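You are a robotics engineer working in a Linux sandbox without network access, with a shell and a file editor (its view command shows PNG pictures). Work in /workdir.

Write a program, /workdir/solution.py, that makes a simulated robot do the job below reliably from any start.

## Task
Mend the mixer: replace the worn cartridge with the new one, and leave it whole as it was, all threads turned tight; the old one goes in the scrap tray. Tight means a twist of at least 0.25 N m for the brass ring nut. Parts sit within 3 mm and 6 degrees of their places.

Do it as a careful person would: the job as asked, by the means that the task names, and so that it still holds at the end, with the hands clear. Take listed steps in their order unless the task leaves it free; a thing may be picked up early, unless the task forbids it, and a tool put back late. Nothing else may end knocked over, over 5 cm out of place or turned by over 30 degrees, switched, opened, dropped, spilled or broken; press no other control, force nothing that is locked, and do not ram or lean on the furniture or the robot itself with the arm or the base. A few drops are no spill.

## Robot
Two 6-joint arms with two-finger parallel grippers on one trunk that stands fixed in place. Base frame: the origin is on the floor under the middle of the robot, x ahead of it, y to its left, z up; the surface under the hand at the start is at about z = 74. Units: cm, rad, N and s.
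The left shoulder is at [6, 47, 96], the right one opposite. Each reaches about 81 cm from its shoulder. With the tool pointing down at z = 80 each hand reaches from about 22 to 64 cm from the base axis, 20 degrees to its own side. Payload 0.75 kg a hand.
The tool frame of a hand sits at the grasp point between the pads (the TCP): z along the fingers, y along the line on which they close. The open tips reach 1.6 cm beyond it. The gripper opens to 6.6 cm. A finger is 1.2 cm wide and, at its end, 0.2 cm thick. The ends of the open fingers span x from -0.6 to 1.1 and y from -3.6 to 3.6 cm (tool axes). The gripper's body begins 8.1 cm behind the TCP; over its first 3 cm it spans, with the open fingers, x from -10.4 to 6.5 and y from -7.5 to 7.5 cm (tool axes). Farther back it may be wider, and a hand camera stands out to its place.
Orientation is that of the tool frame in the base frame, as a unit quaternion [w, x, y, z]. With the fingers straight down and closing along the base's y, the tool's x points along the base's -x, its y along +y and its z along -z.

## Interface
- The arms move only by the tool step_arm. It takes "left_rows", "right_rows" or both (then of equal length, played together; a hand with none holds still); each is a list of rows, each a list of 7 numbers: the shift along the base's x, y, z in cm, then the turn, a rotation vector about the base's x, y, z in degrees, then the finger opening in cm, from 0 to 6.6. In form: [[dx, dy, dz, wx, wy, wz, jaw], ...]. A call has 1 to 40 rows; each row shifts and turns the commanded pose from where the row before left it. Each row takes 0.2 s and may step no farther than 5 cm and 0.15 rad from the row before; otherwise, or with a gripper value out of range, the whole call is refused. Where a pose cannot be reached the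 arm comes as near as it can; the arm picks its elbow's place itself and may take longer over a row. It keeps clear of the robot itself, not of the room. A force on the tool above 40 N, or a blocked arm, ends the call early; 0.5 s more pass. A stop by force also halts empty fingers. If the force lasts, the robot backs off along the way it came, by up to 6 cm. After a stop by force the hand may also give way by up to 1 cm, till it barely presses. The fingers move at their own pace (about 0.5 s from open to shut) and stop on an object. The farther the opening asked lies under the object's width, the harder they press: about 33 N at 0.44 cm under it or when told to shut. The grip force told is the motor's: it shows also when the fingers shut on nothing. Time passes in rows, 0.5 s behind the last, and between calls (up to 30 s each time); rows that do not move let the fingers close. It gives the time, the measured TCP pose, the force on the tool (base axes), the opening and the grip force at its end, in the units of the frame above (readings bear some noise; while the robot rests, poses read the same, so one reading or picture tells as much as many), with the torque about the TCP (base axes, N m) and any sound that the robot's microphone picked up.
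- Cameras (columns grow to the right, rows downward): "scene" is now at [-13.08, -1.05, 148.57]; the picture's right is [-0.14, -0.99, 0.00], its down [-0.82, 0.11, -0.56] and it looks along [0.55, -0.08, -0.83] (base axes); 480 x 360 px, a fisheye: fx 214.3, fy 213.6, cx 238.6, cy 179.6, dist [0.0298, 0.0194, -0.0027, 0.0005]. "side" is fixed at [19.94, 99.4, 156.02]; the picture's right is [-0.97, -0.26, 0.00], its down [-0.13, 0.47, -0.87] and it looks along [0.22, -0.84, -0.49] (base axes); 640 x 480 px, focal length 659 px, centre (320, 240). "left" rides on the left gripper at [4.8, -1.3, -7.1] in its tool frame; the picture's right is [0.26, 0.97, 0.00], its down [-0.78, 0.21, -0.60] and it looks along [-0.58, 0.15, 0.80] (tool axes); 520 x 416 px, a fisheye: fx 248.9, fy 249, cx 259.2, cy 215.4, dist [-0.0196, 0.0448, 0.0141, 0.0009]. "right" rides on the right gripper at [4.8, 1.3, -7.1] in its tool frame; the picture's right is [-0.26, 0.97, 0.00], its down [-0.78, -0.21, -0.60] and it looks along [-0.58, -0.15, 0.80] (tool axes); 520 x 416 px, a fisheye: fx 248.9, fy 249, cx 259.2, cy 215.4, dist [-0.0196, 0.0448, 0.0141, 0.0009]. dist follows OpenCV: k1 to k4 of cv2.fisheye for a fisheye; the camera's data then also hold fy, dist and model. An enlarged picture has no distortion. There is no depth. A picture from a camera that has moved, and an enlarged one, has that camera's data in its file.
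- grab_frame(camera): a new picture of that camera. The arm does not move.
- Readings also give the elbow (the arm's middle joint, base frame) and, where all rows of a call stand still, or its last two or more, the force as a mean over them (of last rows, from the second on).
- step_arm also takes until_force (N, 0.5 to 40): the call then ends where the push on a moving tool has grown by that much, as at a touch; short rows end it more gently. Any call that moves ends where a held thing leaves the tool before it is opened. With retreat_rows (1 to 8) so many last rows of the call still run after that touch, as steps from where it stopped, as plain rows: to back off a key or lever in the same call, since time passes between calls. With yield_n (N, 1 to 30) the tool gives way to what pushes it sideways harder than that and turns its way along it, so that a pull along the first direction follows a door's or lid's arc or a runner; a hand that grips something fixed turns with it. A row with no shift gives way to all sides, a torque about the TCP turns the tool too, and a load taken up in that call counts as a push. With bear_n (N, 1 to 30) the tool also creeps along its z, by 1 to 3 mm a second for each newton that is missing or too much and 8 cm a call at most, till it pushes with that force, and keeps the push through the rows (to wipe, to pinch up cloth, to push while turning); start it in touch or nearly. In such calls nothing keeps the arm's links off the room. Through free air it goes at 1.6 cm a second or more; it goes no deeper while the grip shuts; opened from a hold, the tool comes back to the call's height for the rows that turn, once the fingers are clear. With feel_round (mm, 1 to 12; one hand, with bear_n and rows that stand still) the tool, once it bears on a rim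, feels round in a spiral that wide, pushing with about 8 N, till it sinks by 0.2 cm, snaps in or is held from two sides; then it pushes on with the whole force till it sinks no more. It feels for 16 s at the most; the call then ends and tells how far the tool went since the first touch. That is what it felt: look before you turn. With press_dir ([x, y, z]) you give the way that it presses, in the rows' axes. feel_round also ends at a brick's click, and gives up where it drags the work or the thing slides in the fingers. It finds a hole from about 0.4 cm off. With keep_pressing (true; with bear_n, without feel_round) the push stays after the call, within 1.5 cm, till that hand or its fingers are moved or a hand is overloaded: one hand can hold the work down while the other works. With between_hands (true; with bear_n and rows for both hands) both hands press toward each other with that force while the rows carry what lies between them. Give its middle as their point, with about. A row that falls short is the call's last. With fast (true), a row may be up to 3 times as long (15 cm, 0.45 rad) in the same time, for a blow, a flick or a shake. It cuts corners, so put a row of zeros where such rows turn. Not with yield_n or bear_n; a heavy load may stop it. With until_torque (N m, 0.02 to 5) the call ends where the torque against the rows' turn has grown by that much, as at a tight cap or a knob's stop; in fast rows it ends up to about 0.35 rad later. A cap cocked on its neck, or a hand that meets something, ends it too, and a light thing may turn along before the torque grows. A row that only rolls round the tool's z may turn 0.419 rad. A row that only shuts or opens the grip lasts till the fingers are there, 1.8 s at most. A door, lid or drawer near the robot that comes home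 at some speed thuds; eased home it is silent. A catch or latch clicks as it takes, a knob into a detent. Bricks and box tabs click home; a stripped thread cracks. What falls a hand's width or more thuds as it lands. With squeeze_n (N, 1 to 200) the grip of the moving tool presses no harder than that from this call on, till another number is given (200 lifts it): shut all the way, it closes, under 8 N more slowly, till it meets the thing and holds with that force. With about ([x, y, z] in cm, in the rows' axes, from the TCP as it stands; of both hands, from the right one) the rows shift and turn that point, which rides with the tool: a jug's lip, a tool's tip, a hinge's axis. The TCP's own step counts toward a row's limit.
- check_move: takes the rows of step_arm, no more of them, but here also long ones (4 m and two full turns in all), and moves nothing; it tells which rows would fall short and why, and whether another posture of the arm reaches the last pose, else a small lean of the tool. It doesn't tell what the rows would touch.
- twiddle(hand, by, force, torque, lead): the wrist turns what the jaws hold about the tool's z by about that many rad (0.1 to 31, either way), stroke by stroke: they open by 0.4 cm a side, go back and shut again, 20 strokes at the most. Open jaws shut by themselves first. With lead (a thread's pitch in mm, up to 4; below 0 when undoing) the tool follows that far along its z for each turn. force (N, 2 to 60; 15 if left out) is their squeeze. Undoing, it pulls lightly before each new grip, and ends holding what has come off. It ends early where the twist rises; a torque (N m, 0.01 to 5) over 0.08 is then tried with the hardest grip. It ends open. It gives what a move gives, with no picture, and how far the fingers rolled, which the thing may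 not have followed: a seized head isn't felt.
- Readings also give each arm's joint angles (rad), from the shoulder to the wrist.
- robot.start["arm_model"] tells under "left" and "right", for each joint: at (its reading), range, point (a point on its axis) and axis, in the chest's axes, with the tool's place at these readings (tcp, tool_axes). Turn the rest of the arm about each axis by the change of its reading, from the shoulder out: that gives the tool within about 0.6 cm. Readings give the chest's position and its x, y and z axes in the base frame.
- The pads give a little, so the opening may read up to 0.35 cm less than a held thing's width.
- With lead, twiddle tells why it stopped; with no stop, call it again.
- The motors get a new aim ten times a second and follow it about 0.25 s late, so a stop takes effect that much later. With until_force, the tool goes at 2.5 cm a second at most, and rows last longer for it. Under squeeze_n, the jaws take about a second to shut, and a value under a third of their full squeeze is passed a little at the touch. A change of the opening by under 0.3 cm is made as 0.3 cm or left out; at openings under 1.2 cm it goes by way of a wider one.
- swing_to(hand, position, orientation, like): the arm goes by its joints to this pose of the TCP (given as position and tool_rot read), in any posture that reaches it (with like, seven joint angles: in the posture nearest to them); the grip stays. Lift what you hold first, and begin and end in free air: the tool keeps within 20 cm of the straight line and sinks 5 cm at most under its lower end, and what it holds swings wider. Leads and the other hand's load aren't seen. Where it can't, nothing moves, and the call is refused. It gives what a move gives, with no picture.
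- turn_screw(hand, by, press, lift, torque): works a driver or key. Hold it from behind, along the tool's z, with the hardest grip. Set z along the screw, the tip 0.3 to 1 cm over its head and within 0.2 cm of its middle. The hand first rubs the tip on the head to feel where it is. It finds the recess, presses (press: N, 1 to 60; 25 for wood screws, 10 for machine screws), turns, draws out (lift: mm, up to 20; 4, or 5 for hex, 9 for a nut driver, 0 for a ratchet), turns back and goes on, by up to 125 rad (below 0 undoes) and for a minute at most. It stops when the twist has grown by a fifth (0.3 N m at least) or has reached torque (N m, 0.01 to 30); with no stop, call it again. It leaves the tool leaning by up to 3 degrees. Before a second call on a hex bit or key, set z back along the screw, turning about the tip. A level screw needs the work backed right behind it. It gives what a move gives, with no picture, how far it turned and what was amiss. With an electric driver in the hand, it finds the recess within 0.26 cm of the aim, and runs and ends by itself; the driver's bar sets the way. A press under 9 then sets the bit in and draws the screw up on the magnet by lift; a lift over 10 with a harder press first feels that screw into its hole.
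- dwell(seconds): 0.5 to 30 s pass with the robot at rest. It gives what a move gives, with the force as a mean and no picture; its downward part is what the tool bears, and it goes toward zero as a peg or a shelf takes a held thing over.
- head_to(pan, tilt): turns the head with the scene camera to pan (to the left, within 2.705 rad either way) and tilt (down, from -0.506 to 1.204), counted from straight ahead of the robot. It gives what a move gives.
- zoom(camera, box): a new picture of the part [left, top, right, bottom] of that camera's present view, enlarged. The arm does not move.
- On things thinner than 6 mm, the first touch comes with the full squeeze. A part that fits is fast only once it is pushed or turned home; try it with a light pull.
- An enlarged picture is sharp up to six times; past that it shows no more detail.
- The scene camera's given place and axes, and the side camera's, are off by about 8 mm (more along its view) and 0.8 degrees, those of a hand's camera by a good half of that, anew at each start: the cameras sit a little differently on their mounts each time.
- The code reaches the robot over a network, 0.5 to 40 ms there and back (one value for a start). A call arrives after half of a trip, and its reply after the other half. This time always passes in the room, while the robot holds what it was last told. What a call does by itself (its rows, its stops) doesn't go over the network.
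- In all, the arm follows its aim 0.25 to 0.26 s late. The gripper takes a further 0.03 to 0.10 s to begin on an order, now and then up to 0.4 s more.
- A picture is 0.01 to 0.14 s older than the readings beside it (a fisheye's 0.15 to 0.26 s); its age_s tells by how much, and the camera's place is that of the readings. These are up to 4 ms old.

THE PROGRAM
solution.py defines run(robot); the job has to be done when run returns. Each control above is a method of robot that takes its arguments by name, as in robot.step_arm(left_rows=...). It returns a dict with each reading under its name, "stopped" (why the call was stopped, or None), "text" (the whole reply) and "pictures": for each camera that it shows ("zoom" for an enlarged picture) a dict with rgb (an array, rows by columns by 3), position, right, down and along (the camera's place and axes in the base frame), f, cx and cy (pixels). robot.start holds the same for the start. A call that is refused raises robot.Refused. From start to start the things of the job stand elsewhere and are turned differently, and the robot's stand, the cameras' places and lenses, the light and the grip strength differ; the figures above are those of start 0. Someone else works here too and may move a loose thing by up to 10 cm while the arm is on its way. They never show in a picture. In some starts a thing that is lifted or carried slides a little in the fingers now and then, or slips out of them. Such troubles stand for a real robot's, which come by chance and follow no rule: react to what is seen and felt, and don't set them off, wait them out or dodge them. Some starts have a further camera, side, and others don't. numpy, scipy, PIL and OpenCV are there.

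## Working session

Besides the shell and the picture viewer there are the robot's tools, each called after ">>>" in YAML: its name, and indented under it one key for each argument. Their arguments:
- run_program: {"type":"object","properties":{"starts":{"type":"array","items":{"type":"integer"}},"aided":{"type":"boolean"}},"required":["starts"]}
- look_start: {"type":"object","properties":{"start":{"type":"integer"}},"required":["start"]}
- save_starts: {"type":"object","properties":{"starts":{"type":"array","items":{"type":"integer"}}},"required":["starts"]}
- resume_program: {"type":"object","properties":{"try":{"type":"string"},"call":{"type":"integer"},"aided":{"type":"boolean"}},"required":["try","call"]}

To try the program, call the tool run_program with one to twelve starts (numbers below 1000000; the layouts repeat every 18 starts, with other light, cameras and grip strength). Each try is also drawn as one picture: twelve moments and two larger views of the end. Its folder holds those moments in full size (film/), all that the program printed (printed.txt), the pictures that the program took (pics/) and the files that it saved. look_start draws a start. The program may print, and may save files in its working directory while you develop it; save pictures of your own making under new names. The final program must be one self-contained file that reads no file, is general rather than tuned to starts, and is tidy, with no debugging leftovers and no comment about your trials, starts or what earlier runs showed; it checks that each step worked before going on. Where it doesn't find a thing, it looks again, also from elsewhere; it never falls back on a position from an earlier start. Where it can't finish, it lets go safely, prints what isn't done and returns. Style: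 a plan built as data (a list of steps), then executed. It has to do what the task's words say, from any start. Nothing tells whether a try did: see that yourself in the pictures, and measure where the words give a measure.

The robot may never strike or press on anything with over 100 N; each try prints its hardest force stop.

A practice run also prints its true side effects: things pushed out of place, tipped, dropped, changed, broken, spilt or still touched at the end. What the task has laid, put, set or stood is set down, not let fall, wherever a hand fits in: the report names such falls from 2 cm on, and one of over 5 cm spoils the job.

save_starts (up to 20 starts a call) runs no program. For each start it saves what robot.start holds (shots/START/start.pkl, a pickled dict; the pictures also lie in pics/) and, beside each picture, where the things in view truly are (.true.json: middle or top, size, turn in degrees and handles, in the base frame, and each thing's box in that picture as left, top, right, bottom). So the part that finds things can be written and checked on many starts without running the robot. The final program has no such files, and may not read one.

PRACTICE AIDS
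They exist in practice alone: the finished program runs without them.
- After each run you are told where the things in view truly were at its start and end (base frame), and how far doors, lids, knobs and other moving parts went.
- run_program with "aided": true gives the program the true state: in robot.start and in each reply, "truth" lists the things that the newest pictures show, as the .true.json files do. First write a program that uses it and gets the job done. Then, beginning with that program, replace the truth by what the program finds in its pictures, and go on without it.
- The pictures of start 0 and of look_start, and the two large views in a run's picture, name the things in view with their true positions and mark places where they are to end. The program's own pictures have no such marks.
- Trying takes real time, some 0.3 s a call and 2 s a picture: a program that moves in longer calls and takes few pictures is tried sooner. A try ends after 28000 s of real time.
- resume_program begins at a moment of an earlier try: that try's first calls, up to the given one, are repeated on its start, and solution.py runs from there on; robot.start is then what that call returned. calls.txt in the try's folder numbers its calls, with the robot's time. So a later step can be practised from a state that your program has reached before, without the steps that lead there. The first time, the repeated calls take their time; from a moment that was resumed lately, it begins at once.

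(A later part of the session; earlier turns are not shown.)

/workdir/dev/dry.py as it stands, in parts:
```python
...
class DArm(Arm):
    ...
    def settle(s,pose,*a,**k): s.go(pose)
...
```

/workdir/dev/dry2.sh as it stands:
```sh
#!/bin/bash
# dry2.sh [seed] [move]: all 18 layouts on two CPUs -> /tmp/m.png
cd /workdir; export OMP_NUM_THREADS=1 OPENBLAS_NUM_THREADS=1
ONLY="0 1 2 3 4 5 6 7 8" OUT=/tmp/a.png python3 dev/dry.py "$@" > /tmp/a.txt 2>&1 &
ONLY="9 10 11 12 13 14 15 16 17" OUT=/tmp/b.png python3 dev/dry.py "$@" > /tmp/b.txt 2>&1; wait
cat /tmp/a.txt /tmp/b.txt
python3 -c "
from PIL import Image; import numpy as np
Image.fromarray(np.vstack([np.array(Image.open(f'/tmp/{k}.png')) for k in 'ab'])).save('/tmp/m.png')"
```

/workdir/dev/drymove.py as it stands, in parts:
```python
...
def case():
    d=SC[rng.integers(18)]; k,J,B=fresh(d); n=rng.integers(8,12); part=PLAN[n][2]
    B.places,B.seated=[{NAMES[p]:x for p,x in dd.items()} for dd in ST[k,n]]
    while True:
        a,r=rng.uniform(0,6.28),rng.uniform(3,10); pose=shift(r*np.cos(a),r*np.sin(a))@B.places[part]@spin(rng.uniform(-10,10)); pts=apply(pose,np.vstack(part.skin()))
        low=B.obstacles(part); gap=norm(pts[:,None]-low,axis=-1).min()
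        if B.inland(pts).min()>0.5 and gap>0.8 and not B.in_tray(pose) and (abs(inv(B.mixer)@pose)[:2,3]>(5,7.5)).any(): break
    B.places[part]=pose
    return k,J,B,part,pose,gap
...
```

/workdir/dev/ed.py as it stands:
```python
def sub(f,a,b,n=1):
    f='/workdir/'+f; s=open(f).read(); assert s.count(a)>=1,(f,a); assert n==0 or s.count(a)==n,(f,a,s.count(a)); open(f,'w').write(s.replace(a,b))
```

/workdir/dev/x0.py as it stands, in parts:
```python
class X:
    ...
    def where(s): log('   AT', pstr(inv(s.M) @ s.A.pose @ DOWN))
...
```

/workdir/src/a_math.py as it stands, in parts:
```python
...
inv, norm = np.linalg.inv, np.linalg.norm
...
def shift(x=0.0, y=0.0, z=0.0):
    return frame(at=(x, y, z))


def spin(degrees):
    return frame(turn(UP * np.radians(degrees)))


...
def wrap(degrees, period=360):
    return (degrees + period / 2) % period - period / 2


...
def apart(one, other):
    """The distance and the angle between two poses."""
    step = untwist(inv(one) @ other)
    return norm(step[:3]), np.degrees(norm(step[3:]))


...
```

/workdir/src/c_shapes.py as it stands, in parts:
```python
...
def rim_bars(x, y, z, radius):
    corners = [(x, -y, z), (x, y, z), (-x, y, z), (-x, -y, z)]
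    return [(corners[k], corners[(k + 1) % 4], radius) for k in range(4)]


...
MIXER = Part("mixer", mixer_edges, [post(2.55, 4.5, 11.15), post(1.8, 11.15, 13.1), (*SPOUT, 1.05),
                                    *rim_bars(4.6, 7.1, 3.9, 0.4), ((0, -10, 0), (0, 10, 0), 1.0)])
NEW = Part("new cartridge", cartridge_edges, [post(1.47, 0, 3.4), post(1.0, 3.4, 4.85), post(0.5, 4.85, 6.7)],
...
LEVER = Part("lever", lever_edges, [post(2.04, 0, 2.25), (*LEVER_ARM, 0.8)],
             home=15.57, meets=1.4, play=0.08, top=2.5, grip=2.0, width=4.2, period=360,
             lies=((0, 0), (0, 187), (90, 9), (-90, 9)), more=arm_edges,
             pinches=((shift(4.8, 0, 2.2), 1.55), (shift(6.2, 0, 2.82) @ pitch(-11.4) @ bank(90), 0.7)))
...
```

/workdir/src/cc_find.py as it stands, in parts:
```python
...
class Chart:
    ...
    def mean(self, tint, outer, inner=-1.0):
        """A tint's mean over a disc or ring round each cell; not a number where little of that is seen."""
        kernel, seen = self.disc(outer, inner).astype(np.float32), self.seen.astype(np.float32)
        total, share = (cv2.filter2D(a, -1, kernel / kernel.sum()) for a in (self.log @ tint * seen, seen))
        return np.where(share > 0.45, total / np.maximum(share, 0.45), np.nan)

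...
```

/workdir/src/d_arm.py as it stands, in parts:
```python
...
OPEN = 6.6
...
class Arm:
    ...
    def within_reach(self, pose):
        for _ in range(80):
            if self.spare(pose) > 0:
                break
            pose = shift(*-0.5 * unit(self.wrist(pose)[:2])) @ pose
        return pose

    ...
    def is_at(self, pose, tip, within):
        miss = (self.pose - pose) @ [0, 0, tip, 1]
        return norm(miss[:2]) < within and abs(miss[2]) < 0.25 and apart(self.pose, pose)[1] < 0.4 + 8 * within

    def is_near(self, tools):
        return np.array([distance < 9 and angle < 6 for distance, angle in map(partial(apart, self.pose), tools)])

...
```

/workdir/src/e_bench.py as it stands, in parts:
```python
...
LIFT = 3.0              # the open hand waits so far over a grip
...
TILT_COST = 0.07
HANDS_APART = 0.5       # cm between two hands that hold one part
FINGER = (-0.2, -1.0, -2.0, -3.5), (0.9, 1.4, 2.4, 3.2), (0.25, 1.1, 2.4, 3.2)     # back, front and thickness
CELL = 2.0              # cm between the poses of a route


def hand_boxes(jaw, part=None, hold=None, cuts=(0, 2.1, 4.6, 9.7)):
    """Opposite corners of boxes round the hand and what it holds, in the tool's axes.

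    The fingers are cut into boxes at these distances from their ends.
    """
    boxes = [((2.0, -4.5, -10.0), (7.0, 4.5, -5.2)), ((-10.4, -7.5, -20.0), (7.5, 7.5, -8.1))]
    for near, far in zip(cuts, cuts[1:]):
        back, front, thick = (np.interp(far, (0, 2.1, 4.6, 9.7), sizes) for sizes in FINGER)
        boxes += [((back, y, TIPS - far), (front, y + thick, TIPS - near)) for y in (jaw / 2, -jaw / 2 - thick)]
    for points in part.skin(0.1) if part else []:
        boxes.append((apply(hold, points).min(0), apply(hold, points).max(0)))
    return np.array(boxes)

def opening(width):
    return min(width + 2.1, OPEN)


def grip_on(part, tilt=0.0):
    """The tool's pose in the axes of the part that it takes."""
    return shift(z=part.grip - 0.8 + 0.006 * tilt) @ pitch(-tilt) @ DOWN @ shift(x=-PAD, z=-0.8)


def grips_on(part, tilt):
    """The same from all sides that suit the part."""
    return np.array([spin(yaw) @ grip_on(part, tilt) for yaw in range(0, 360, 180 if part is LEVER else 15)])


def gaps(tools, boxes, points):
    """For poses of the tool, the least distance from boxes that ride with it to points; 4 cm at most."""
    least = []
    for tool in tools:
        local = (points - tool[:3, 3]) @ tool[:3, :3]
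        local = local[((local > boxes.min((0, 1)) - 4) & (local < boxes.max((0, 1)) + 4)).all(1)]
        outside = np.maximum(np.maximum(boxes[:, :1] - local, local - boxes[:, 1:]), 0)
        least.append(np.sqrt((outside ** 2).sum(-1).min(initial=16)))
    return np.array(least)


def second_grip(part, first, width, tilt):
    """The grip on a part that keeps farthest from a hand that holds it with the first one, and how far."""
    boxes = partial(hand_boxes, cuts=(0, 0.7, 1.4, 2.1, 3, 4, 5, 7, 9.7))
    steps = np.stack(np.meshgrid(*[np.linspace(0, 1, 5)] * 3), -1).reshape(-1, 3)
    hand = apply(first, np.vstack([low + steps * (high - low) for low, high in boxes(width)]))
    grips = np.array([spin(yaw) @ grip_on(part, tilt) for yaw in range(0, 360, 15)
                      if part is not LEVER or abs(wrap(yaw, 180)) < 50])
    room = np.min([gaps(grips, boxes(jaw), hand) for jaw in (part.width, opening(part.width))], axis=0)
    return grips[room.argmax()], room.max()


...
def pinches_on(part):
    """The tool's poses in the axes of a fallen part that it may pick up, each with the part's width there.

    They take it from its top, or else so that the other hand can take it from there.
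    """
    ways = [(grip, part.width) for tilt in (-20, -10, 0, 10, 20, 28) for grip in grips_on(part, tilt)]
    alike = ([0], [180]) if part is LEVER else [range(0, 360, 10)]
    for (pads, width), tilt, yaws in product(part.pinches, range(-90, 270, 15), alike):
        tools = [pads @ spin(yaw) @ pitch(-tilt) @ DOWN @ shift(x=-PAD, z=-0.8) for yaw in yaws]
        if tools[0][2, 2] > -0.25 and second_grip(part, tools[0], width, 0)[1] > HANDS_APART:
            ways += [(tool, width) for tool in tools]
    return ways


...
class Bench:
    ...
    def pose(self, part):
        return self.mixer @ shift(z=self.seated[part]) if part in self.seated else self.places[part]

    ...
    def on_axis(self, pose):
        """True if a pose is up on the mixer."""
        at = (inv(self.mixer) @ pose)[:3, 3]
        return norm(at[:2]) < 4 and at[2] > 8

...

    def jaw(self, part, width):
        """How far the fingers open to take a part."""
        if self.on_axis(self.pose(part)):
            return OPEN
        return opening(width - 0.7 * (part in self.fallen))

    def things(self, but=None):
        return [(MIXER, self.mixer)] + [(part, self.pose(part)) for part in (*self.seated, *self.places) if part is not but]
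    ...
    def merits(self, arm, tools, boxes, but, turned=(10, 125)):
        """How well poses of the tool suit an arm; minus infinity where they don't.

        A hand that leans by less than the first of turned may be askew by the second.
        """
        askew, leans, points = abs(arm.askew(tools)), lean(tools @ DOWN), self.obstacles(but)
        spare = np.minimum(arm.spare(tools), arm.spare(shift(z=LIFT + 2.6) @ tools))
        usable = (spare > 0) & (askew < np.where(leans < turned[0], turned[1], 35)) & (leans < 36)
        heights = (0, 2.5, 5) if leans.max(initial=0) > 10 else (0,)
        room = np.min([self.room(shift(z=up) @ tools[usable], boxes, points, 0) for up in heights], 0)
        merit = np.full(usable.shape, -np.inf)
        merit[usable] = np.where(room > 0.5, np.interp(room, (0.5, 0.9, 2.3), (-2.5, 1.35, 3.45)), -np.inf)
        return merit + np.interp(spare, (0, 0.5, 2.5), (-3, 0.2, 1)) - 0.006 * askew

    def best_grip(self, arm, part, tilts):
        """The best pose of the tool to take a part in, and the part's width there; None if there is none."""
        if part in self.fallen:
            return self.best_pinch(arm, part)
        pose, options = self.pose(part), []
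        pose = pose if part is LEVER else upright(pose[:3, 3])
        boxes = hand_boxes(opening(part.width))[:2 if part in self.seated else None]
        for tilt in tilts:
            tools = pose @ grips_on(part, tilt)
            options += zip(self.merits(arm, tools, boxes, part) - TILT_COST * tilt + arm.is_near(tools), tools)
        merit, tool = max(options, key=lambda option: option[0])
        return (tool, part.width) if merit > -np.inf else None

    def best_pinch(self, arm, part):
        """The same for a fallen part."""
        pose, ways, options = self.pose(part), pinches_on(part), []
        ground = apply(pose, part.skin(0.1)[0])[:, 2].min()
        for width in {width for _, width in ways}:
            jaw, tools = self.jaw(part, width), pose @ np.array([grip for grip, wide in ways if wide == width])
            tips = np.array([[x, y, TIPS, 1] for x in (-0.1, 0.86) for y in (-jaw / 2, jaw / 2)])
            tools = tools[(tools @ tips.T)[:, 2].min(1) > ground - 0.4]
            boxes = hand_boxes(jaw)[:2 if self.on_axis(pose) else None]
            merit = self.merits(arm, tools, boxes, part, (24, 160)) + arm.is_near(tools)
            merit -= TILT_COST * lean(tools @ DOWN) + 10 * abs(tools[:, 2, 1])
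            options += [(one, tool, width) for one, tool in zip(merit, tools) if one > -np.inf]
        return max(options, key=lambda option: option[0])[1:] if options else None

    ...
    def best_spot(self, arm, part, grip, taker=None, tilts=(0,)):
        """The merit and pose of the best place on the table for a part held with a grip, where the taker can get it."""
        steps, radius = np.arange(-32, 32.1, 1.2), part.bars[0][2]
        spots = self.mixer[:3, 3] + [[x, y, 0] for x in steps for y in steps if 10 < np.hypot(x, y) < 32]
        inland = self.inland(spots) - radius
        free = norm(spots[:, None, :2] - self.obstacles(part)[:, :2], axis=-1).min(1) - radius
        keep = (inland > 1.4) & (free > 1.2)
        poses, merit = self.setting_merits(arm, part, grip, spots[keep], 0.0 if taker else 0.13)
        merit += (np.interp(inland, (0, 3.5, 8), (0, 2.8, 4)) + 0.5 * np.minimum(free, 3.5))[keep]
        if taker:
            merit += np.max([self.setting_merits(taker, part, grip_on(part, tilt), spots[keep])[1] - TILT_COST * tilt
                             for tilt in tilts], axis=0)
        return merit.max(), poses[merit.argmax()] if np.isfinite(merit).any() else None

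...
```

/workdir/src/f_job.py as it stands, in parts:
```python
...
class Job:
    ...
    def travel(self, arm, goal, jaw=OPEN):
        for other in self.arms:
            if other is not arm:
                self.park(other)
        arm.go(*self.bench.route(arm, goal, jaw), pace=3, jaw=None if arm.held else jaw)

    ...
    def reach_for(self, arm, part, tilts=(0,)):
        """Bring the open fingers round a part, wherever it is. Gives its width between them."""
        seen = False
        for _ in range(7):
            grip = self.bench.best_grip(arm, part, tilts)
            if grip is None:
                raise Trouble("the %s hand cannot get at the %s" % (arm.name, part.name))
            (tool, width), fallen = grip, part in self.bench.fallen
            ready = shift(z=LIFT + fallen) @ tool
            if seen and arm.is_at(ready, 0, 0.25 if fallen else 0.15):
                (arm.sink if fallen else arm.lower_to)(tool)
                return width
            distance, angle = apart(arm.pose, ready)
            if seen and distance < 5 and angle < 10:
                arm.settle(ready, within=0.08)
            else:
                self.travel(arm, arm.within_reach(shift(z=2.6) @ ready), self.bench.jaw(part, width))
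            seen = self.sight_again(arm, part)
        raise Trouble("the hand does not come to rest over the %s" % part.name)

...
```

View /tmp/m.png

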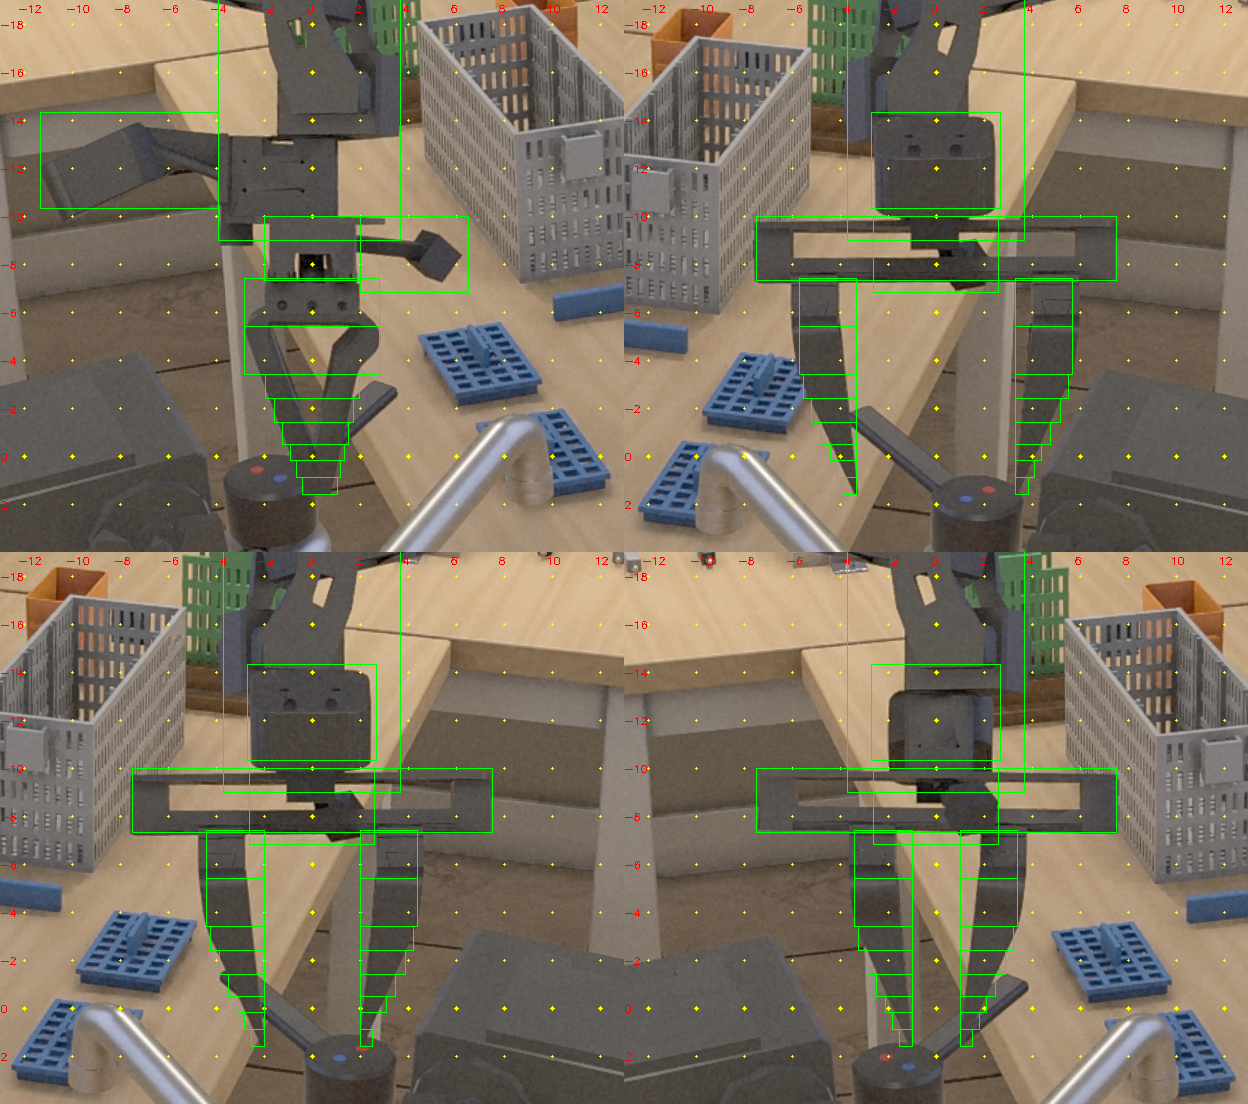

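```bash
cd /workdir; cp -r src /tmp/src_before_cross; cat > /tmp/e2.py <<'E'
exec(open('dev/ed.py').read())
F='src/e_bench.py'
sub(F,'''FINGER = (-0.2, -1.0, -2.0, -3.5), (0.9, 1.4, 2.4, 3.2), (0.25, 1.1, 2.4, 3.2)     # back, front and thickness
CELL = 2.0              # cm between the poses of a route


def hand_boxes(jaw, part=None, hold=None, cuts=(0, 2.1, 4.6, 9.7)):
    """Opposite corners of boxes round the hand and what it holds, in the tool's axes.

    The fingers are cut into boxes at these distances from their ends.
    """
    boxes = [((2.0, -4.5, -10.0), (7.0, 4.5, -5.2)), ((-10.4, -7.5, -20.0), (7.5, 7.5, -8.1))]
    for near, far in zip(cuts, cuts[1:]):
        back, front, thick = (np.interp(far, (0, 2.1, 4.6, 9.7), sizes) for sizes in FINGER)
''','''CELL = 2.0              # cm between the poses of a route
BODY = np.array([[[-2.0, -7.5, -10.0], [2.0, 7.5, -7.3]],           # the hand's rail
                 [[2.0, -2.6, -10.0], [6.5, 2.6, -6.8]],            # its camera
                 [[-4.2, -4.2, -22.0], [4.2, 4.2, -9.0]],           # the wrist
                 [[-11.3, -2.7, -14.3], [-4.2, 2.7, -9.9]]])        # the housing at its back
FINGER = (-0.15, -1.85, -2.8), (0.9, 1.9, 2.8), (0.25, 2.25, 2.6)   # back, front and thickness at 0, 4.8 and 7 cm
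CUTS = (0, 0.7, 1.4, 2.1, 3, 4, 5, 9)


def hand_boxes(jaw, part=None, hold=None):
    """Opposite corners of boxes round the hand and what it holds, in the tool's axes."""
    boxes = list(BODY)
    for near, far in zip(CUTS, CUTS[1:]):
        back, front, thick = (np.interp(far, (0, 4.8, 7), sizes) for sizes in FINGER)
''')
sub(F,'''    boxes = partial(hand_boxes, cuts=(0, 0.7, 1.4, 2.1, 3, 4, 5, 7, 9.7))
''','')
sub(F,'for low, high in boxes(width)]','for low, high in hand_boxes(width)]')
sub(F,'[gaps(grips, boxes(jaw), hand)','[gaps(grips, hand_boxes(jaw), hand)')
sub(F,'''    grips = np.array([spin(yaw) @ grip_on(part, tilt) for yaw in range(0, 360, 15)
                      if part is not LEVER or abs(wrap(yaw, 180)) < 50])
''','''    grips = grips_on(part, tilt, 45)
''')
sub(F,'''def grips_on(part, tilt):
    """The same from all sides that suit the part."""
    return np.array([spin(yaw) @ grip_on(part, tilt) for yaw in range(0, 360, 180 if part is LEVER else 15)])
''','''def grips_on(part, tilt, askew=0):
    """The same from all sides; the lever's only up to so many degrees off its arm."""
    return np.array([spin(yaw) @ grip_on(part, tilt) for yaw in range(0, 360, 15)
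                     if part is not LEVER or abs(wrap(yaw, 180)) <= askew])
''')
sub(F,'for grip in grips_on(part, tilt)]','for grip in grips_on(part, tilt, 30)]')
sub(F,'''    def jaw(self, part, width):
        """How far the fingers open to take a part."""
        if self.on_axis(self.pose(part)):
            return OPEN
        return opening(width - 0.7 * (part in self.fallen))

''','')
sub(F,'''        heights = (0, 2.5, 5) if leans.max(initial=0) > 10 else (0,)
        room = np.min([self.room(shift(z=up) @ tools[usable], boxes, points, 0) for up in heights], 0)
        merit = np.full(usable.shape, -np.inf)
        merit[usable] = np.where(room > 0.5, np.interp(room, (0.5, 0.9, 2.3), (-2.5, 1.35, 3.45)), -np.inf)
        return merit + np.interp(spare, (0, 0.5, 2.5), (-3, 0.2, 1)) - 0.006 * askew
''','''        room = np.where(usable, 4.0, 0)
        for up in (0, 2, 4.5, 7):
            free = room > TIGHTEST
            room[free] = np.minimum(room[free], self.room(shift(z=up) @ tools[free], boxes, points, 0))
        merit = np.interp(room, (TIGHTEST, 0.9, 2.3), (-4, 1.35, 3.45), left=-np.inf)
        return merit + np.interp(spare, (0, 0.5, 2.5), (-3, 0.2, 1)) - 0.006 * askew
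''')
sub(F,'''HANDS_APART = 0.5 ''','''TIGHTEST = 0.3          # cm between a hand and the things round it
HANDS_APART = 0.5 ''')
sub(F,'''        """The best pose of the tool to take a part in, and the part's width there; None if there is none."""''',
'''        """The best pose of the tool to take a part in, the part's width there and the fingers' opening; or None."""''')
sub(F,'''        boxes = hand_boxes(opening(part.width))[:2 if part in self.seated else None]
''','''        jaw = OPEN if part in self.seated else opening(part.width)
        boxes = BODY if part in self.seated else hand_boxes(jaw)
''')
sub(F,'return (tool, part.width) if merit','return (tool, part.width, jaw) if merit')
sub(F,'''        for width in {width for _, width in ways}:
            jaw, tools = self.jaw(part, width), pose @ np.array([grip for grip, wide in ways if wide == width])
''','''        for width, play in product({width for _, width in ways}, (1.4, 0.8)):
            jaw = OPEN if self.on_axis(pose) else min(width + play, OPEN)
            tools = pose @ np.array([grip for grip, wide in ways if wide == width])
''')
sub(F,'''            boxes = hand_boxes(jaw)[:2 if self.on_axis(pose) else None]
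            merit = self.merits(arm, tools, boxes, part, (24, 160)) + arm.is_near(tools)
''','''            boxes = BODY if self.on_axis(pose) else hand_boxes(jaw)
            merit = self.merits(arm, tools, boxes, part, (24, 160)) + arm.is_near(tools) + 2 * play + (jaw == arm.jaw) / 2
''')
sub(F,'options += [(one, tool, width) for','options += [(one, tool, width, jaw) for')
F='src/f_job.py'
sub(F,'''            (tool, width), fallen = grip, part in self.bench.fallen
            ready = shift(z=LIFT + fallen) @ tool
            if seen and arm.is_at(ready, 0, 0.25 if fallen else 0.15):
                (arm.sink if fallen else arm.lower_to)(tool)
                return width
            distance, angle = apart(arm.pose, ready)
            if seen and distance < 5 and angle < 10:
                arm.settle(ready, within=0.08)
            else:
                self.travel(arm, arm.within_reach(shift(z=2.6) @ ready), self.bench.jaw(part, width))
''','''            (tool, width, jaw), fallen = grip, part in self.bench.fallen
            ready = shift(z=LIFT + fallen) @ tool
            distance, angle = apart(arm.pose, ready)
            if not seen or distance > 5 or angle > 10 or jaw != arm.jaw:
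                self.travel(arm, arm.within_reach(shift(z=2.6) @ ready), jaw)
            elif not arm.is_at(ready, 0, 0.25 if fallen else 0.15):
                arm.settle(ready, within=0.08)
            else:
                (arm.sink if fallen else arm.lower_to)(tool)
                return width
''')
sub('src/c_shapes.py','*rim_bars(4.6, 7.1, 3.9, 0.4), ((0, -10, 0), (0, 10, 0), 1.0)])','*rim_bars(4.6, 7.1, 3.9, 0.4), *rim_bars(4.6, 7.1, 1.5, 0.4),\n                                    ((0, -10, 0), (0, 10, 0), 1.0)])')
sub('dev/drymove.py',"gap=norm(pts[:,None]-low,axis=-1).min()","low=low[low[:,2]<79.5]; gap=norm(pts[:,None,:2]-low[:,:2],axis=-1).min()")
sub('dev/drymove.py',"gap>0.8","gap>0.7")
E
python3 /tmp/e2.py; grep -n "def room" -A8 src/e_bench.py; time dev/dry2.sh | cut -c1-230
```

```text
140:    def room(self, tools, boxes, points, floor=TABLE):
141-        """For poses of the tool, the least distance from boxes that ride with it to points, the floor or the leaflet."""
142-        corners = np.array([[x, y, z, 1] for box in boxes for x in box[:, 0] for y in box[:, 1] for z in box[:, 2]])
143-        planes = [np.r_[UP, -floor]]
144-        if self.leaflet is not None:
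145-            planes.append(unit(np.array([-1, 0, LEAFLET_LEAN, 0])) @ inv(self.leaflet))
146-        return np.minimum(gaps(tools, boxes, points), [(planes @ tool @ corners.T).min() for tool in tools])
147-
148-    def merits(self, arm, tools, boxes, but, turned=(10, 125)):
0 30s q3 39 room 1.0 top 21 r:leve(30,-27) t0 r2.0 r:dome(47,-2) t15 r2.2 r:ring(29,-18) t0 r2.4 r:worn(35,-6) t0 r1.6 r:new (33,4) t28 r2.4
1 59s q3 43 room 1.2 top 21 r:leve(27,-20) t0 r2.3 r:dome(30,3) t0 r2.8 r:ring(61,-19) t15 r1.5 r:worn(27,-4) t0 r2.6 l:worn(44,26) t0 r1.6 l:new (27,-4) t0 r2.7 (take ring r1.1)
2 46s q3 35 room 1.7 top 19 r:leve(30,-17) t0 r2.0 r:dome(34,2) t0 r2.6 r:ring(29,-8) t0 r2.4 r:worn(29,7) t0 r2.5 l:worn(52,14) t0 r2.0 l:new (29,7) t0 r2.6
3 52s q3 41 room 1.7 top 19 r:leve(35,-24) t0 r2.5 r:dome(39,-3) t0 r2.6 r:ring(34,-13) t0 r2.4 r:worn(34,3) t0 r2.5 l:worn(56,18) t0 r1.7 l:new (34,3) t0 r3.3
4 31s q3 40 room 1.2 top 19 r:leve(30,-22) t0 r2.0 r:dome(30,-9) t0 r2.3 r:ring(48,-24) t15 r1.0 r:worn(30,5) t0 r2.5 l:worn(48,8) t0 r2.0 (take ring r1.1)
5 54s q3 49 room 1.2 top 19 r:leve(27,-20) t0 r2.3 r:dome(29,2) t0 r2.6 r:ring(43,-19) t15 r1.3 r:worn(27,-5) t0 r2.4 l:worn(46,16) t0 r2.2 l:new (27,-5) t0 r2.4 (take ring r1.1)
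6 67s q3 16 room 1.7 top 19 <q3 [ 16.  41.  53.  62.  69.  76.  82.  87.  91.  96. 100. 103. 106. 109. 111. 113. 115. 116. 117.] [ 27.  44. 106.]> r:leve(35,-32) t0 r2.0 r:dome(40,-12) t0 r2.8 r:ring(35,-22) t0 r2.2 r:worn(38,-0) 
7 17s q3 30 room 1.0 top 21 r:leve(30,-27) t0 r2.0 r:dome(45,0) t15 r2.5 r:ring(45,-30) t0 r1.4 r:worn(34,-1) t0 r1.6 (take ring r1.2)
8 50s q3 48 room 1.7 top 19 r:leve(30,-22) t0 r2.0 r:dome(35,-2) t0 r2.8 r:ring(30,-12) t0 r2.2 r:worn(30,4) t0 r2.5 l:worn(40,26) t0 r1.7 l:new (30,4) t15 r2.4
9 49s q3 40 room 1.6 top 19 r:leve(35,-29) t0 r2.5 r:dome(39,-6) t0 r2.3 r:ring(35,-15) t0 r2.2 r:worn(37,1) t0 r2.7 l:worn(50,10) t0 r0.7 r:new (37,1) t15 r2.6
10 26s q3 39 room 0.4 top 21 r:leve(30,-17) t0 r2.0 r:dome(33,4) t0 r2.4 r:ring(50,-19) t28 r2.0 r:worn(28,-10) t0 r2.7 l:worn(34,16) t15 r1.6
11 40s q3 37 room 1.5 top 19 r:leve(27,-25) t0 r2.6 r:dome(36,3) t0 r2.5 r:ring(39,-25) t0 r1.9 r:worn(31,-3) t0 r2.4 l:worn(38,27) t0 r1.6 (take ring r1.9)
12 56s q3 27 room 1.4 top 19 r:leve(30,-34) t0 r2.5 r:dome(56,-19) t0 r2.3 r:ring(34,-11) t0 r2.3 r:worn(34,-0) t0 r3.2 l:worn(35,11) t0 r1.7
13 38s q3 49 room 1.4 top 19 r:leve(29,-24) t0 r3.3 r:dome(30,-9) t0 r2.3 r:ring(29,-16) t0 r1.5 r:worn(29,-2) t0 r2.6 l:worn(33,19) t0 r1.6 (take ring r1.1)
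14 33s q3 41 room 1.5 top 19 r:leve(30,-34) t0 r2.5 r:dome(32,-17) t0 r2.3 r:ring(45,-7) t0 r2.8 r:worn(34,3) t0 r1.8
15 68s q3 39 room 1.6 top 19 r:leve(34,-27) t0 r2.4 r:dome(39,-6) t0 r2.3 r:ring(34,-17) t0 r2.5 r:worn(37,1) t0 r2.7 l:worn(52,20) t0 r1.7 l:new (37,1) t0 r3.0
16 54s q3 40 room 1.6 top 19 r:leve(35,-27) t0 r2.0 r:dome(39,-6) t0 r2.3 r:ring(35,-15) t0 r2.2 r:worn(37,1) t0 r2.7 l:worn(51,11) t0 r0.9 r:new (37,1) t15 r2.6
17 37s q3 28 room 0.5 top 21 r:leve(30,-22) t0 r2.0 r:dome(34,-1) t0 r2.3 r:ring(59,-7) t28 r2.3 r:worn(29,5) t0 r2.5 l:worn(44,7) t0 r1.8
real	6m46.813s
user	11m52.139s
sys	1m25.060s
```

View /tmp/m.png

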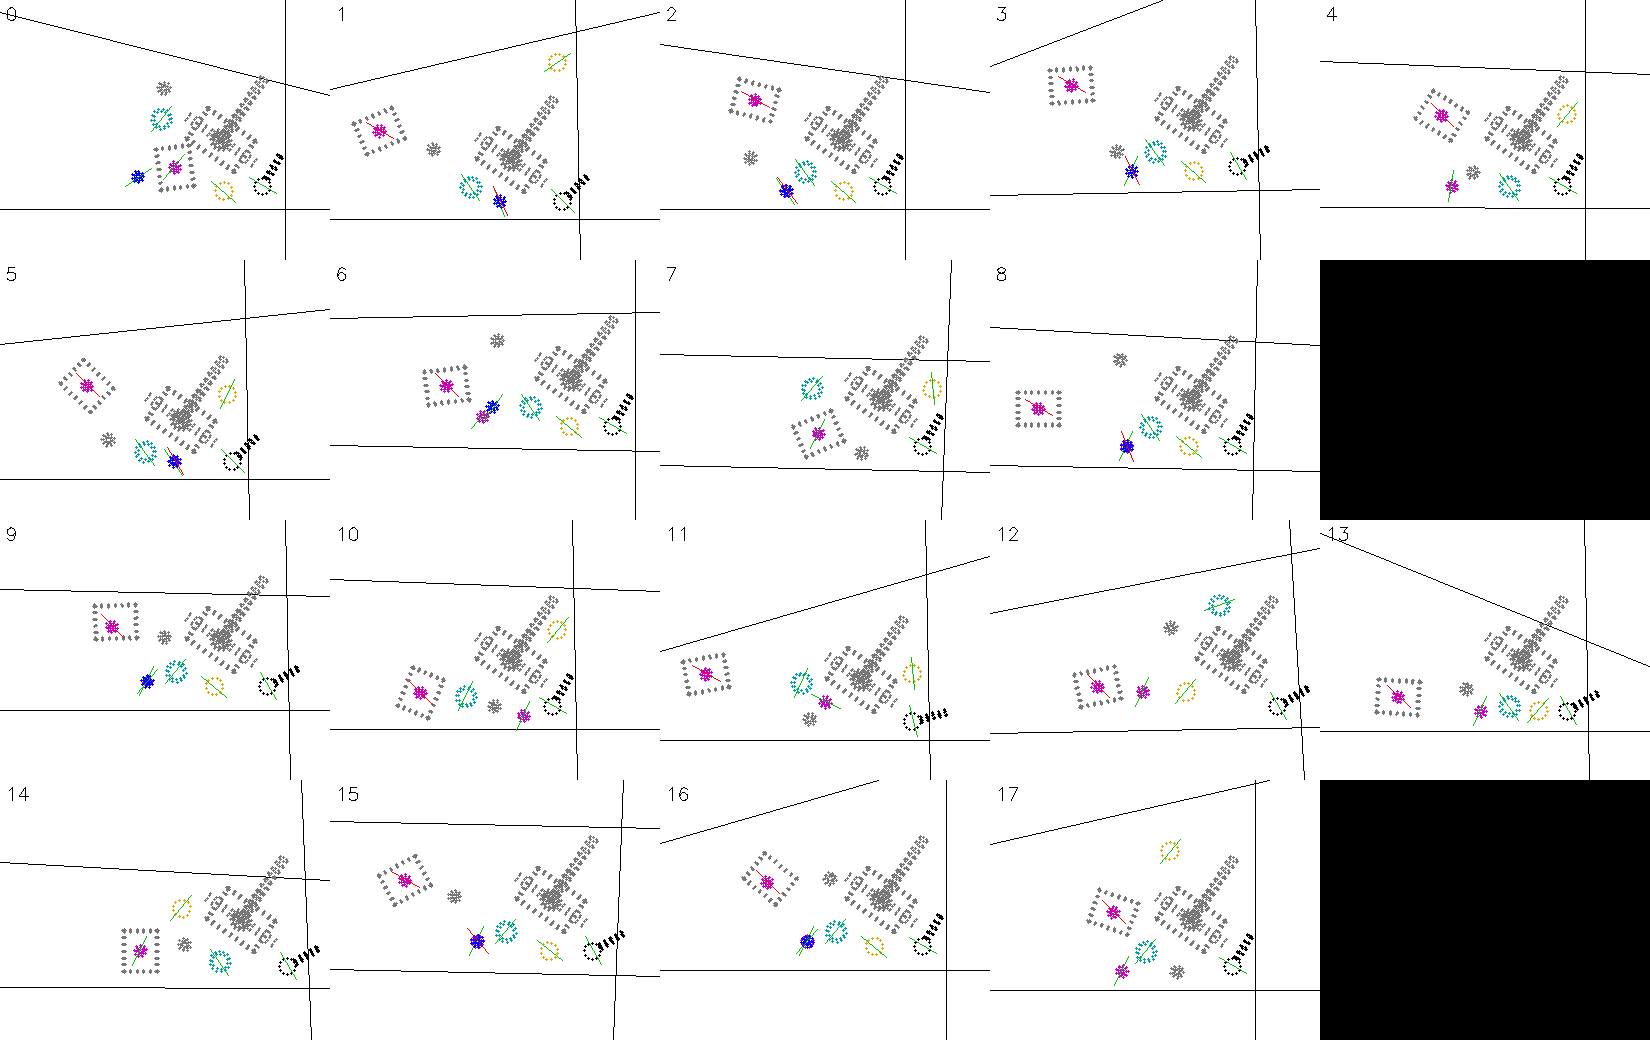

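```bash
cd /workdir; cat > /tmp/e3.py <<'E'
exec(open('dev/ed.py').read())
F='src/e_bench.py'
sub(F,'0.0 if taker else 0.13','0.0 if taker else 0.05')
sub(F,'''    least = []
    for tool in tools:
        local = (points - tool[:3, 3]) @ tool[:3, :3]
        local = local[((local > boxes.min((0, 1)) - 4) & (local < boxes.max((0, 1)) + 4)).all(1)]
        outside = np.maximum(np.maximum(boxes[:, :1] - local, local - boxes[:, 1:]), 0)
        least.append(np.sqrt((outside ** 2).sum(-1).min(initial=16)))
    return np.array(least)
''','''    least, middles, halves = [], boxes.mean(1).T[..., None], np.ptp(boxes, axis=1).T[..., None] / 2
    low, high = boxes.min((0, 1))[:, None] - 4, boxes.max((0, 1))[:, None] + 4
    for tool in tools:
        local = tool[:3, :3].T @ (points - tool[:3, 3]).T
        local = local.compress(((local > low) & (local < high)).all(0), 1)
        outside = np.maximum(abs(local[:, None] - middles) - halves, 0)
        least.append((outside * outside).sum(0).min(initial=16))
    return np.sqrt(least)
''')
E
python3 /tmp/e3.py;  time dev/dry2.sh | cut -c1-230
```

```text
0 26s q3 39 room 1.0 top 21 r:leve(30,-27) t0 r2.0 r:dome(47,-2) t15 r2.2 r:ring(38,5) t15 r2.3 r:worn(35,-6) t0 r1.6 r:new (30,-15) t28 r2.4
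1 29s q3 36 room 1.2 top 21 r:leve(31,3) t0 r2.3 r:dome(27,-20) t0 r2.5 r:ring(51,-2) t15 r2.0 r:worn(28,-3) t0 r2.4 l:worn(44,26) t0 r1.6 l:new (28,-3) t0 r2.3 (take ring r1.8)
2 23s q3 40 room 1.6 top 19 r:leve(34,2) t0 r3.0 r:dome(30,-17) t0 r2.1 r:ring(30,-7) t0 r2.2 r:worn(28,-1) t0 r2.3 l:worn(52,14) t0 r2.0 l:new (28,-1) t0 r2.4
3 22s q3 41 room 1.5 top 19 r:leve(35,-24) t0 r2.6 r:dome(40,-2) t0 r2.8 r:ring(34,-8) t0 r2.1 r:worn(34,3) t0 r2.5 l:worn(56,18) t0 r1.7 l:new (34,3) t0 r3.1
4 15s q3 33 room 1.1 top 21 r:leve(30,-22) t0 r2.0 r:dome(30,-9) t0 r2.3 r:ring(32,9) t15 r2.3 r:worn(39,2) t0 r2.2 l:worn(48,8) t0 r2.0
5 20s q3 36 room 1.2 top 21 r:leve(30,2) t0 r2.1 r:dome(27,-19) t0 r2.3 r:ring(40,7) t15 r2.1 r:worn(27,-4) t0 r2.6 l:worn(46,16) t0 r2.2 l:new (27,-4) t0 r2.8
6 20s q3 16 room 1.4 top 19 <q3 [ 16.  41.  53.  62.  69.  76.  82.  87.  91.  96. 100. 103. 106. 109. 111. 113. 115. 116. 117.] [ 27.  44. 106.]> r:leve(40,-8) t0 r2.8 r:dome(34,-32) t0 r2.5 r:ring(35,-16) t0 r2.4 r:worn(38,-0) t
7 9s q3 30 room 0.4 top 21 r:leve(30,-27) t0 r2.0 r:dome(44,1) t15 r2.3 r:ring(36,11) t28 r2.5 r:worn(34,-1) t0 r1.6
8 18s q3 41 room 1.6 top 19 r:leve(35,0) t0 r2.3 r:dome(30,-22) t0 r2.1 r:ring(30,-6) t0 r2.4 r:worn(30,5) t0 r2.6 l:worn(40,26) t0 r1.7 l:new (30,5) t15 r2.2
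9 33s q3 40 room 1.5 top 19 r:leve(39,-6) t0 r2.4 r:dome(35,-29) t0 r2.9 r:ring(35,-15) t0 r2.6 r:worn(35,1) t0 r3.4 l:worn(50,10) t0 r0.7 r:new (35,1) t15 r3.4
10 14s q3 32 room 1.4 top 19 r:leve(30,-17) t0 r2.0 r:dome(33,4) t0 r2.4 r:ring(29,-11) t0 r0.8 r:worn(28,8) t0 r1.8 l:worn(34,16) t0 r1.9 (take ring r0.8)
11 18s q3 36 room 1.0 top 21 r:leve(36,3) t0 r2.4 r:dome(27,-24) t0 r2.3 r:ring(49,-4) t15 r2.6 r:worn(31,-3) t0 r2.4 l:worn(38,27) t0 r1.6
12 23s q3 27 room 1.6 top 19 r:leve(30,-34) t0 r2.6 r:dome(35,-8) t0 r2.7 r:ring(56,-19) t0 r2.4 r:worn(34,-0) t0 r3.2 l:worn(35,11) t0 r1.7
13 14s q3 39 room 1.2 top 21 r:leve(30,-22) t0 r2.0 r:dome(30,-6) t0 r2.4 r:ring(45,3) t15 r2.4 r:worn(29,5) t0 r2.9 l:worn(33,19) t0 r1.6
14 11s q3 41 room 1.5 top 19 r:leve(44,-7) t0 r2.4 r:dome(30,-34) t0 r2.9 r:ring(32,-13) t0 r2.8 r:worn(34,3) t0 r1.8
15 22s q3 39 room 1.6 top 19 r:leve(34,-27) t0 r2.3 r:dome(39,-6) t0 r2.3 r:ring(34,-13) t0 r2.1 r:worn(37,1) t0 r2.7 l:worn(52,20) t0 r1.7 l:new (37,1) t0 r3.0
16 20s q3 40 room 1.5 top 19 r:leve(40,-3) t0 r2.8 r:dome(35,-27) t0 r2.1 r:ring(35,-11) t0 r2.4 r:worn(35,1) t0 r2.5 l:worn(51,11) t0 r0.9 r:new (35,1) t15 r2.5
17 15s q3 28 room 0.5 top 21 r:leve(34,-1) t0 r2.2 r:dome(30,-22) t0 r2.1 r:ring(59,-7) t28 r2.3 r:worn(28,4) t0 r2.8 l:worn(44,7) t0 r1.8
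real	3m3.512s
user	5m13.486s
sys	0m36.316s
```

View /tmp/m.png

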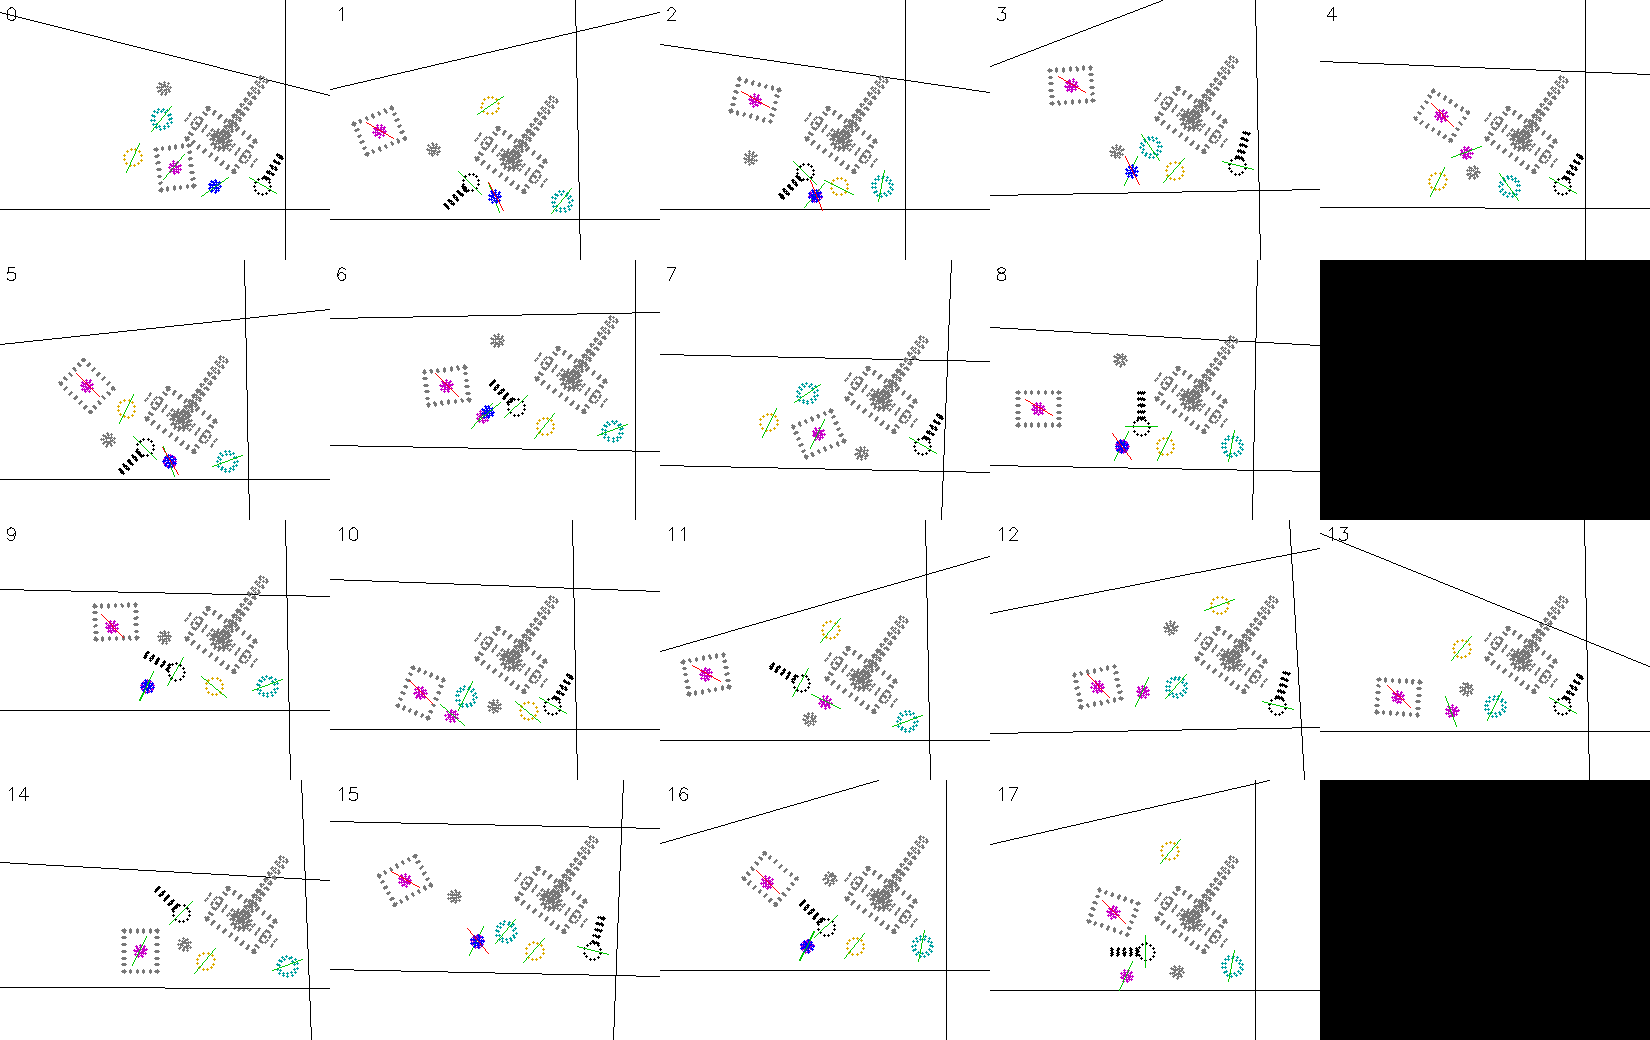

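```bash
cd /workdir; export OMP_NUM_THREADS=1 OPENBLAS_NUM_THREADS=1; rm -f /tmp/states.pkl; python3 dev/drymove.py 0 0; time (python3 dev/drymove.py 0 100 > /tmp/a.txt & python3 dev/drymove.py 1 100 > /tmp/b.txt; wait); grep "FAIL\|bad" /tmp/a.txt /tmp/b.txt | cut -c6-; cat /tmp/a.txt /tmp/b.txt | wc -l
```

```text
bad 0
a.txt:1 L 3 lever [  4.4 -10.9] gap1.4 2s FAIL the right hand cannot get at the lever
a.txt:65 L 12 ring  [7.9 6. ] gap0.8 1s FAIL the right hand cannot get at the ring nut
a.txt:71 L 12 ring  [8.7 5.8] gap1.6 1s FAIL the right hand cannot get at the ring nut
a.txt:99 L 12 ring  [14.2  3.8] gap7.0 1s FAIL the right hand cannot get at the ring nut
a.txt:bad 4
b.txt:11 L 17 ring  [11.8 18.6] gap11.1 1s FAIL the right hand cannot get at the ring nut
b.txt:69 L 1 lever [-3.6 11. ] gap0.8 0s FAIL the right hand cannot get at the lever
b.txt:91 L 6 new c [-1.9 26.5] gap9.3 1s FAIL the right hand cannot get at the new cartridge
b.txt:bad 3
78
real	3m14.917s
user	5m13.321s
sys	0m31.857s
```

```bash
cd /workdir; export OMP_NUM_THREADS=1 OPENBLAS_NUM_THREADS=1; time (python3 dev/dryfall.py 0 40 > /tmp/a.txt 2>&1 & python3 dev/dryfall.py 1 40 > /tmp/b.txt 2>&1; wait); cat /tmp/a.txt /tmp/b.txt | grep -v " ok$" | cut -c1-170; cat /tmp/a.txt /tmp/b.txt | grep -c " ok$"
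```

```text
15 worn  (65, 0) [55.  4.] gap4.7 16s FAIL the right hand cannot get at the worn cartridge
10 worn  (90, 0) [ 48. -12.] gap1.9 6s FAIL the right hand cannot get at the worn cartridge
15 worn  (90, 0) [52.  7.] gap1.3 10s FAIL the right hand cannot get at the worn cartridge
15 lever (90, 9) [47.  2.] gap1.6 0s FAIL the right hand cannot get at the lever
5 lever (-90, 9) [ 42. -19.] gap0.9 0s FAIL the right hand cannot get at the lever
0 lever (0, 187) [ 48. -29.] gap5.1 0s FAIL the right hand cannot get at the lever
8 worn  (65, 0) [34.  5.] gap0.8 9s FAIL the right hand cannot get at the worn cartridge
5 worn  (65, 0) [ 32. -22.] gap1.4 10s FAIL the right hand cannot get at the worn cartridge
1 ring  (90, 0) [ 38. -17.] gap0.7 7s FAIL the right hand cannot get at the ring nut
17 lever (0, 0) [ 52. -20.] gap1.0 0s FAIL the right hand cannot get at the lever
12 lever (0, 187) [ 52. -32.] gap6.7 0s FAIL the right hand cannot get at the lever
9 worn  (65, 0) [ 52. -31.] gap4.8 13s FAIL the right hand cannot get at the worn cartridge
16 dome  (180, 0) [ 54. -26.] gap3.7 9s (take dome r0.1) FAIL the right arm finds no free way
8 ring  (0, 0) [ 53. -15.] gap3.4 9s FAIL the right hand cannot get at the ring nut
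2 dome  (90, 0) [52. -1.] gap1.2 5s FAIL the right hand cannot get at the dome cover
7 ring  (90, 0) [49. -9.] gap0.8 6s FAIL the right hand cannot get at the ring nut
11 ring  (90, 0) [45.  0.] gap2.0 8s FAIL the right hand cannot get at the ring nut
3 worn  (0, 0) [ 58. -22.] gap3.8 12s FAIL the right hand cannot get at the worn cartridge
10 dome  (180, 0) [ 49. -16.] gap3.7 8s (take dome r0.5) FAIL the right arm finds no free way
17 ring  (90, 0) [54.  4.] gap3.7 6s FAIL the right hand cannot get at the ring nut
13 dome  (180, 0) [ 47. -20.] gap1.2 3s FAIL the right hand cannot get at the dome cover
2 lever (-90, 9) [ 52. -11.] gap4.6 0s FAIL the right hand cannot get at the lever
16 lever (-90, 9) [48.  1.] gap2.1 0s FAIL the right hand cannot get at the lever
0 lever (90, 9) [ 53. -28.] gap1.0 0s FAIL the right hand cannot get at the lever
4 dome  (90, 0) [ 51. -14.] gap1.2 3s FAIL the right hand cannot get at the dome cover
6 worn  (65, 0) [ 48. -32.] gap1.3 11s FAIL the right hand cannot get at the worn cartridge
16 dome  (180, 0) [ 51. -26.] gap0.8 5s FAIL the right hand cannot get at the dome cover
1 lever (0, 187) [ 44. -12.] gap1.4 0s FAIL the right hand cannot get at the lever
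2 ring  (180, 0) [ 53. -16.] gap7.3 7s FAIL the right hand cannot get at the ring nut
51
real	5m48.284s
user	9m47.162s
sys	1m6.014s
```

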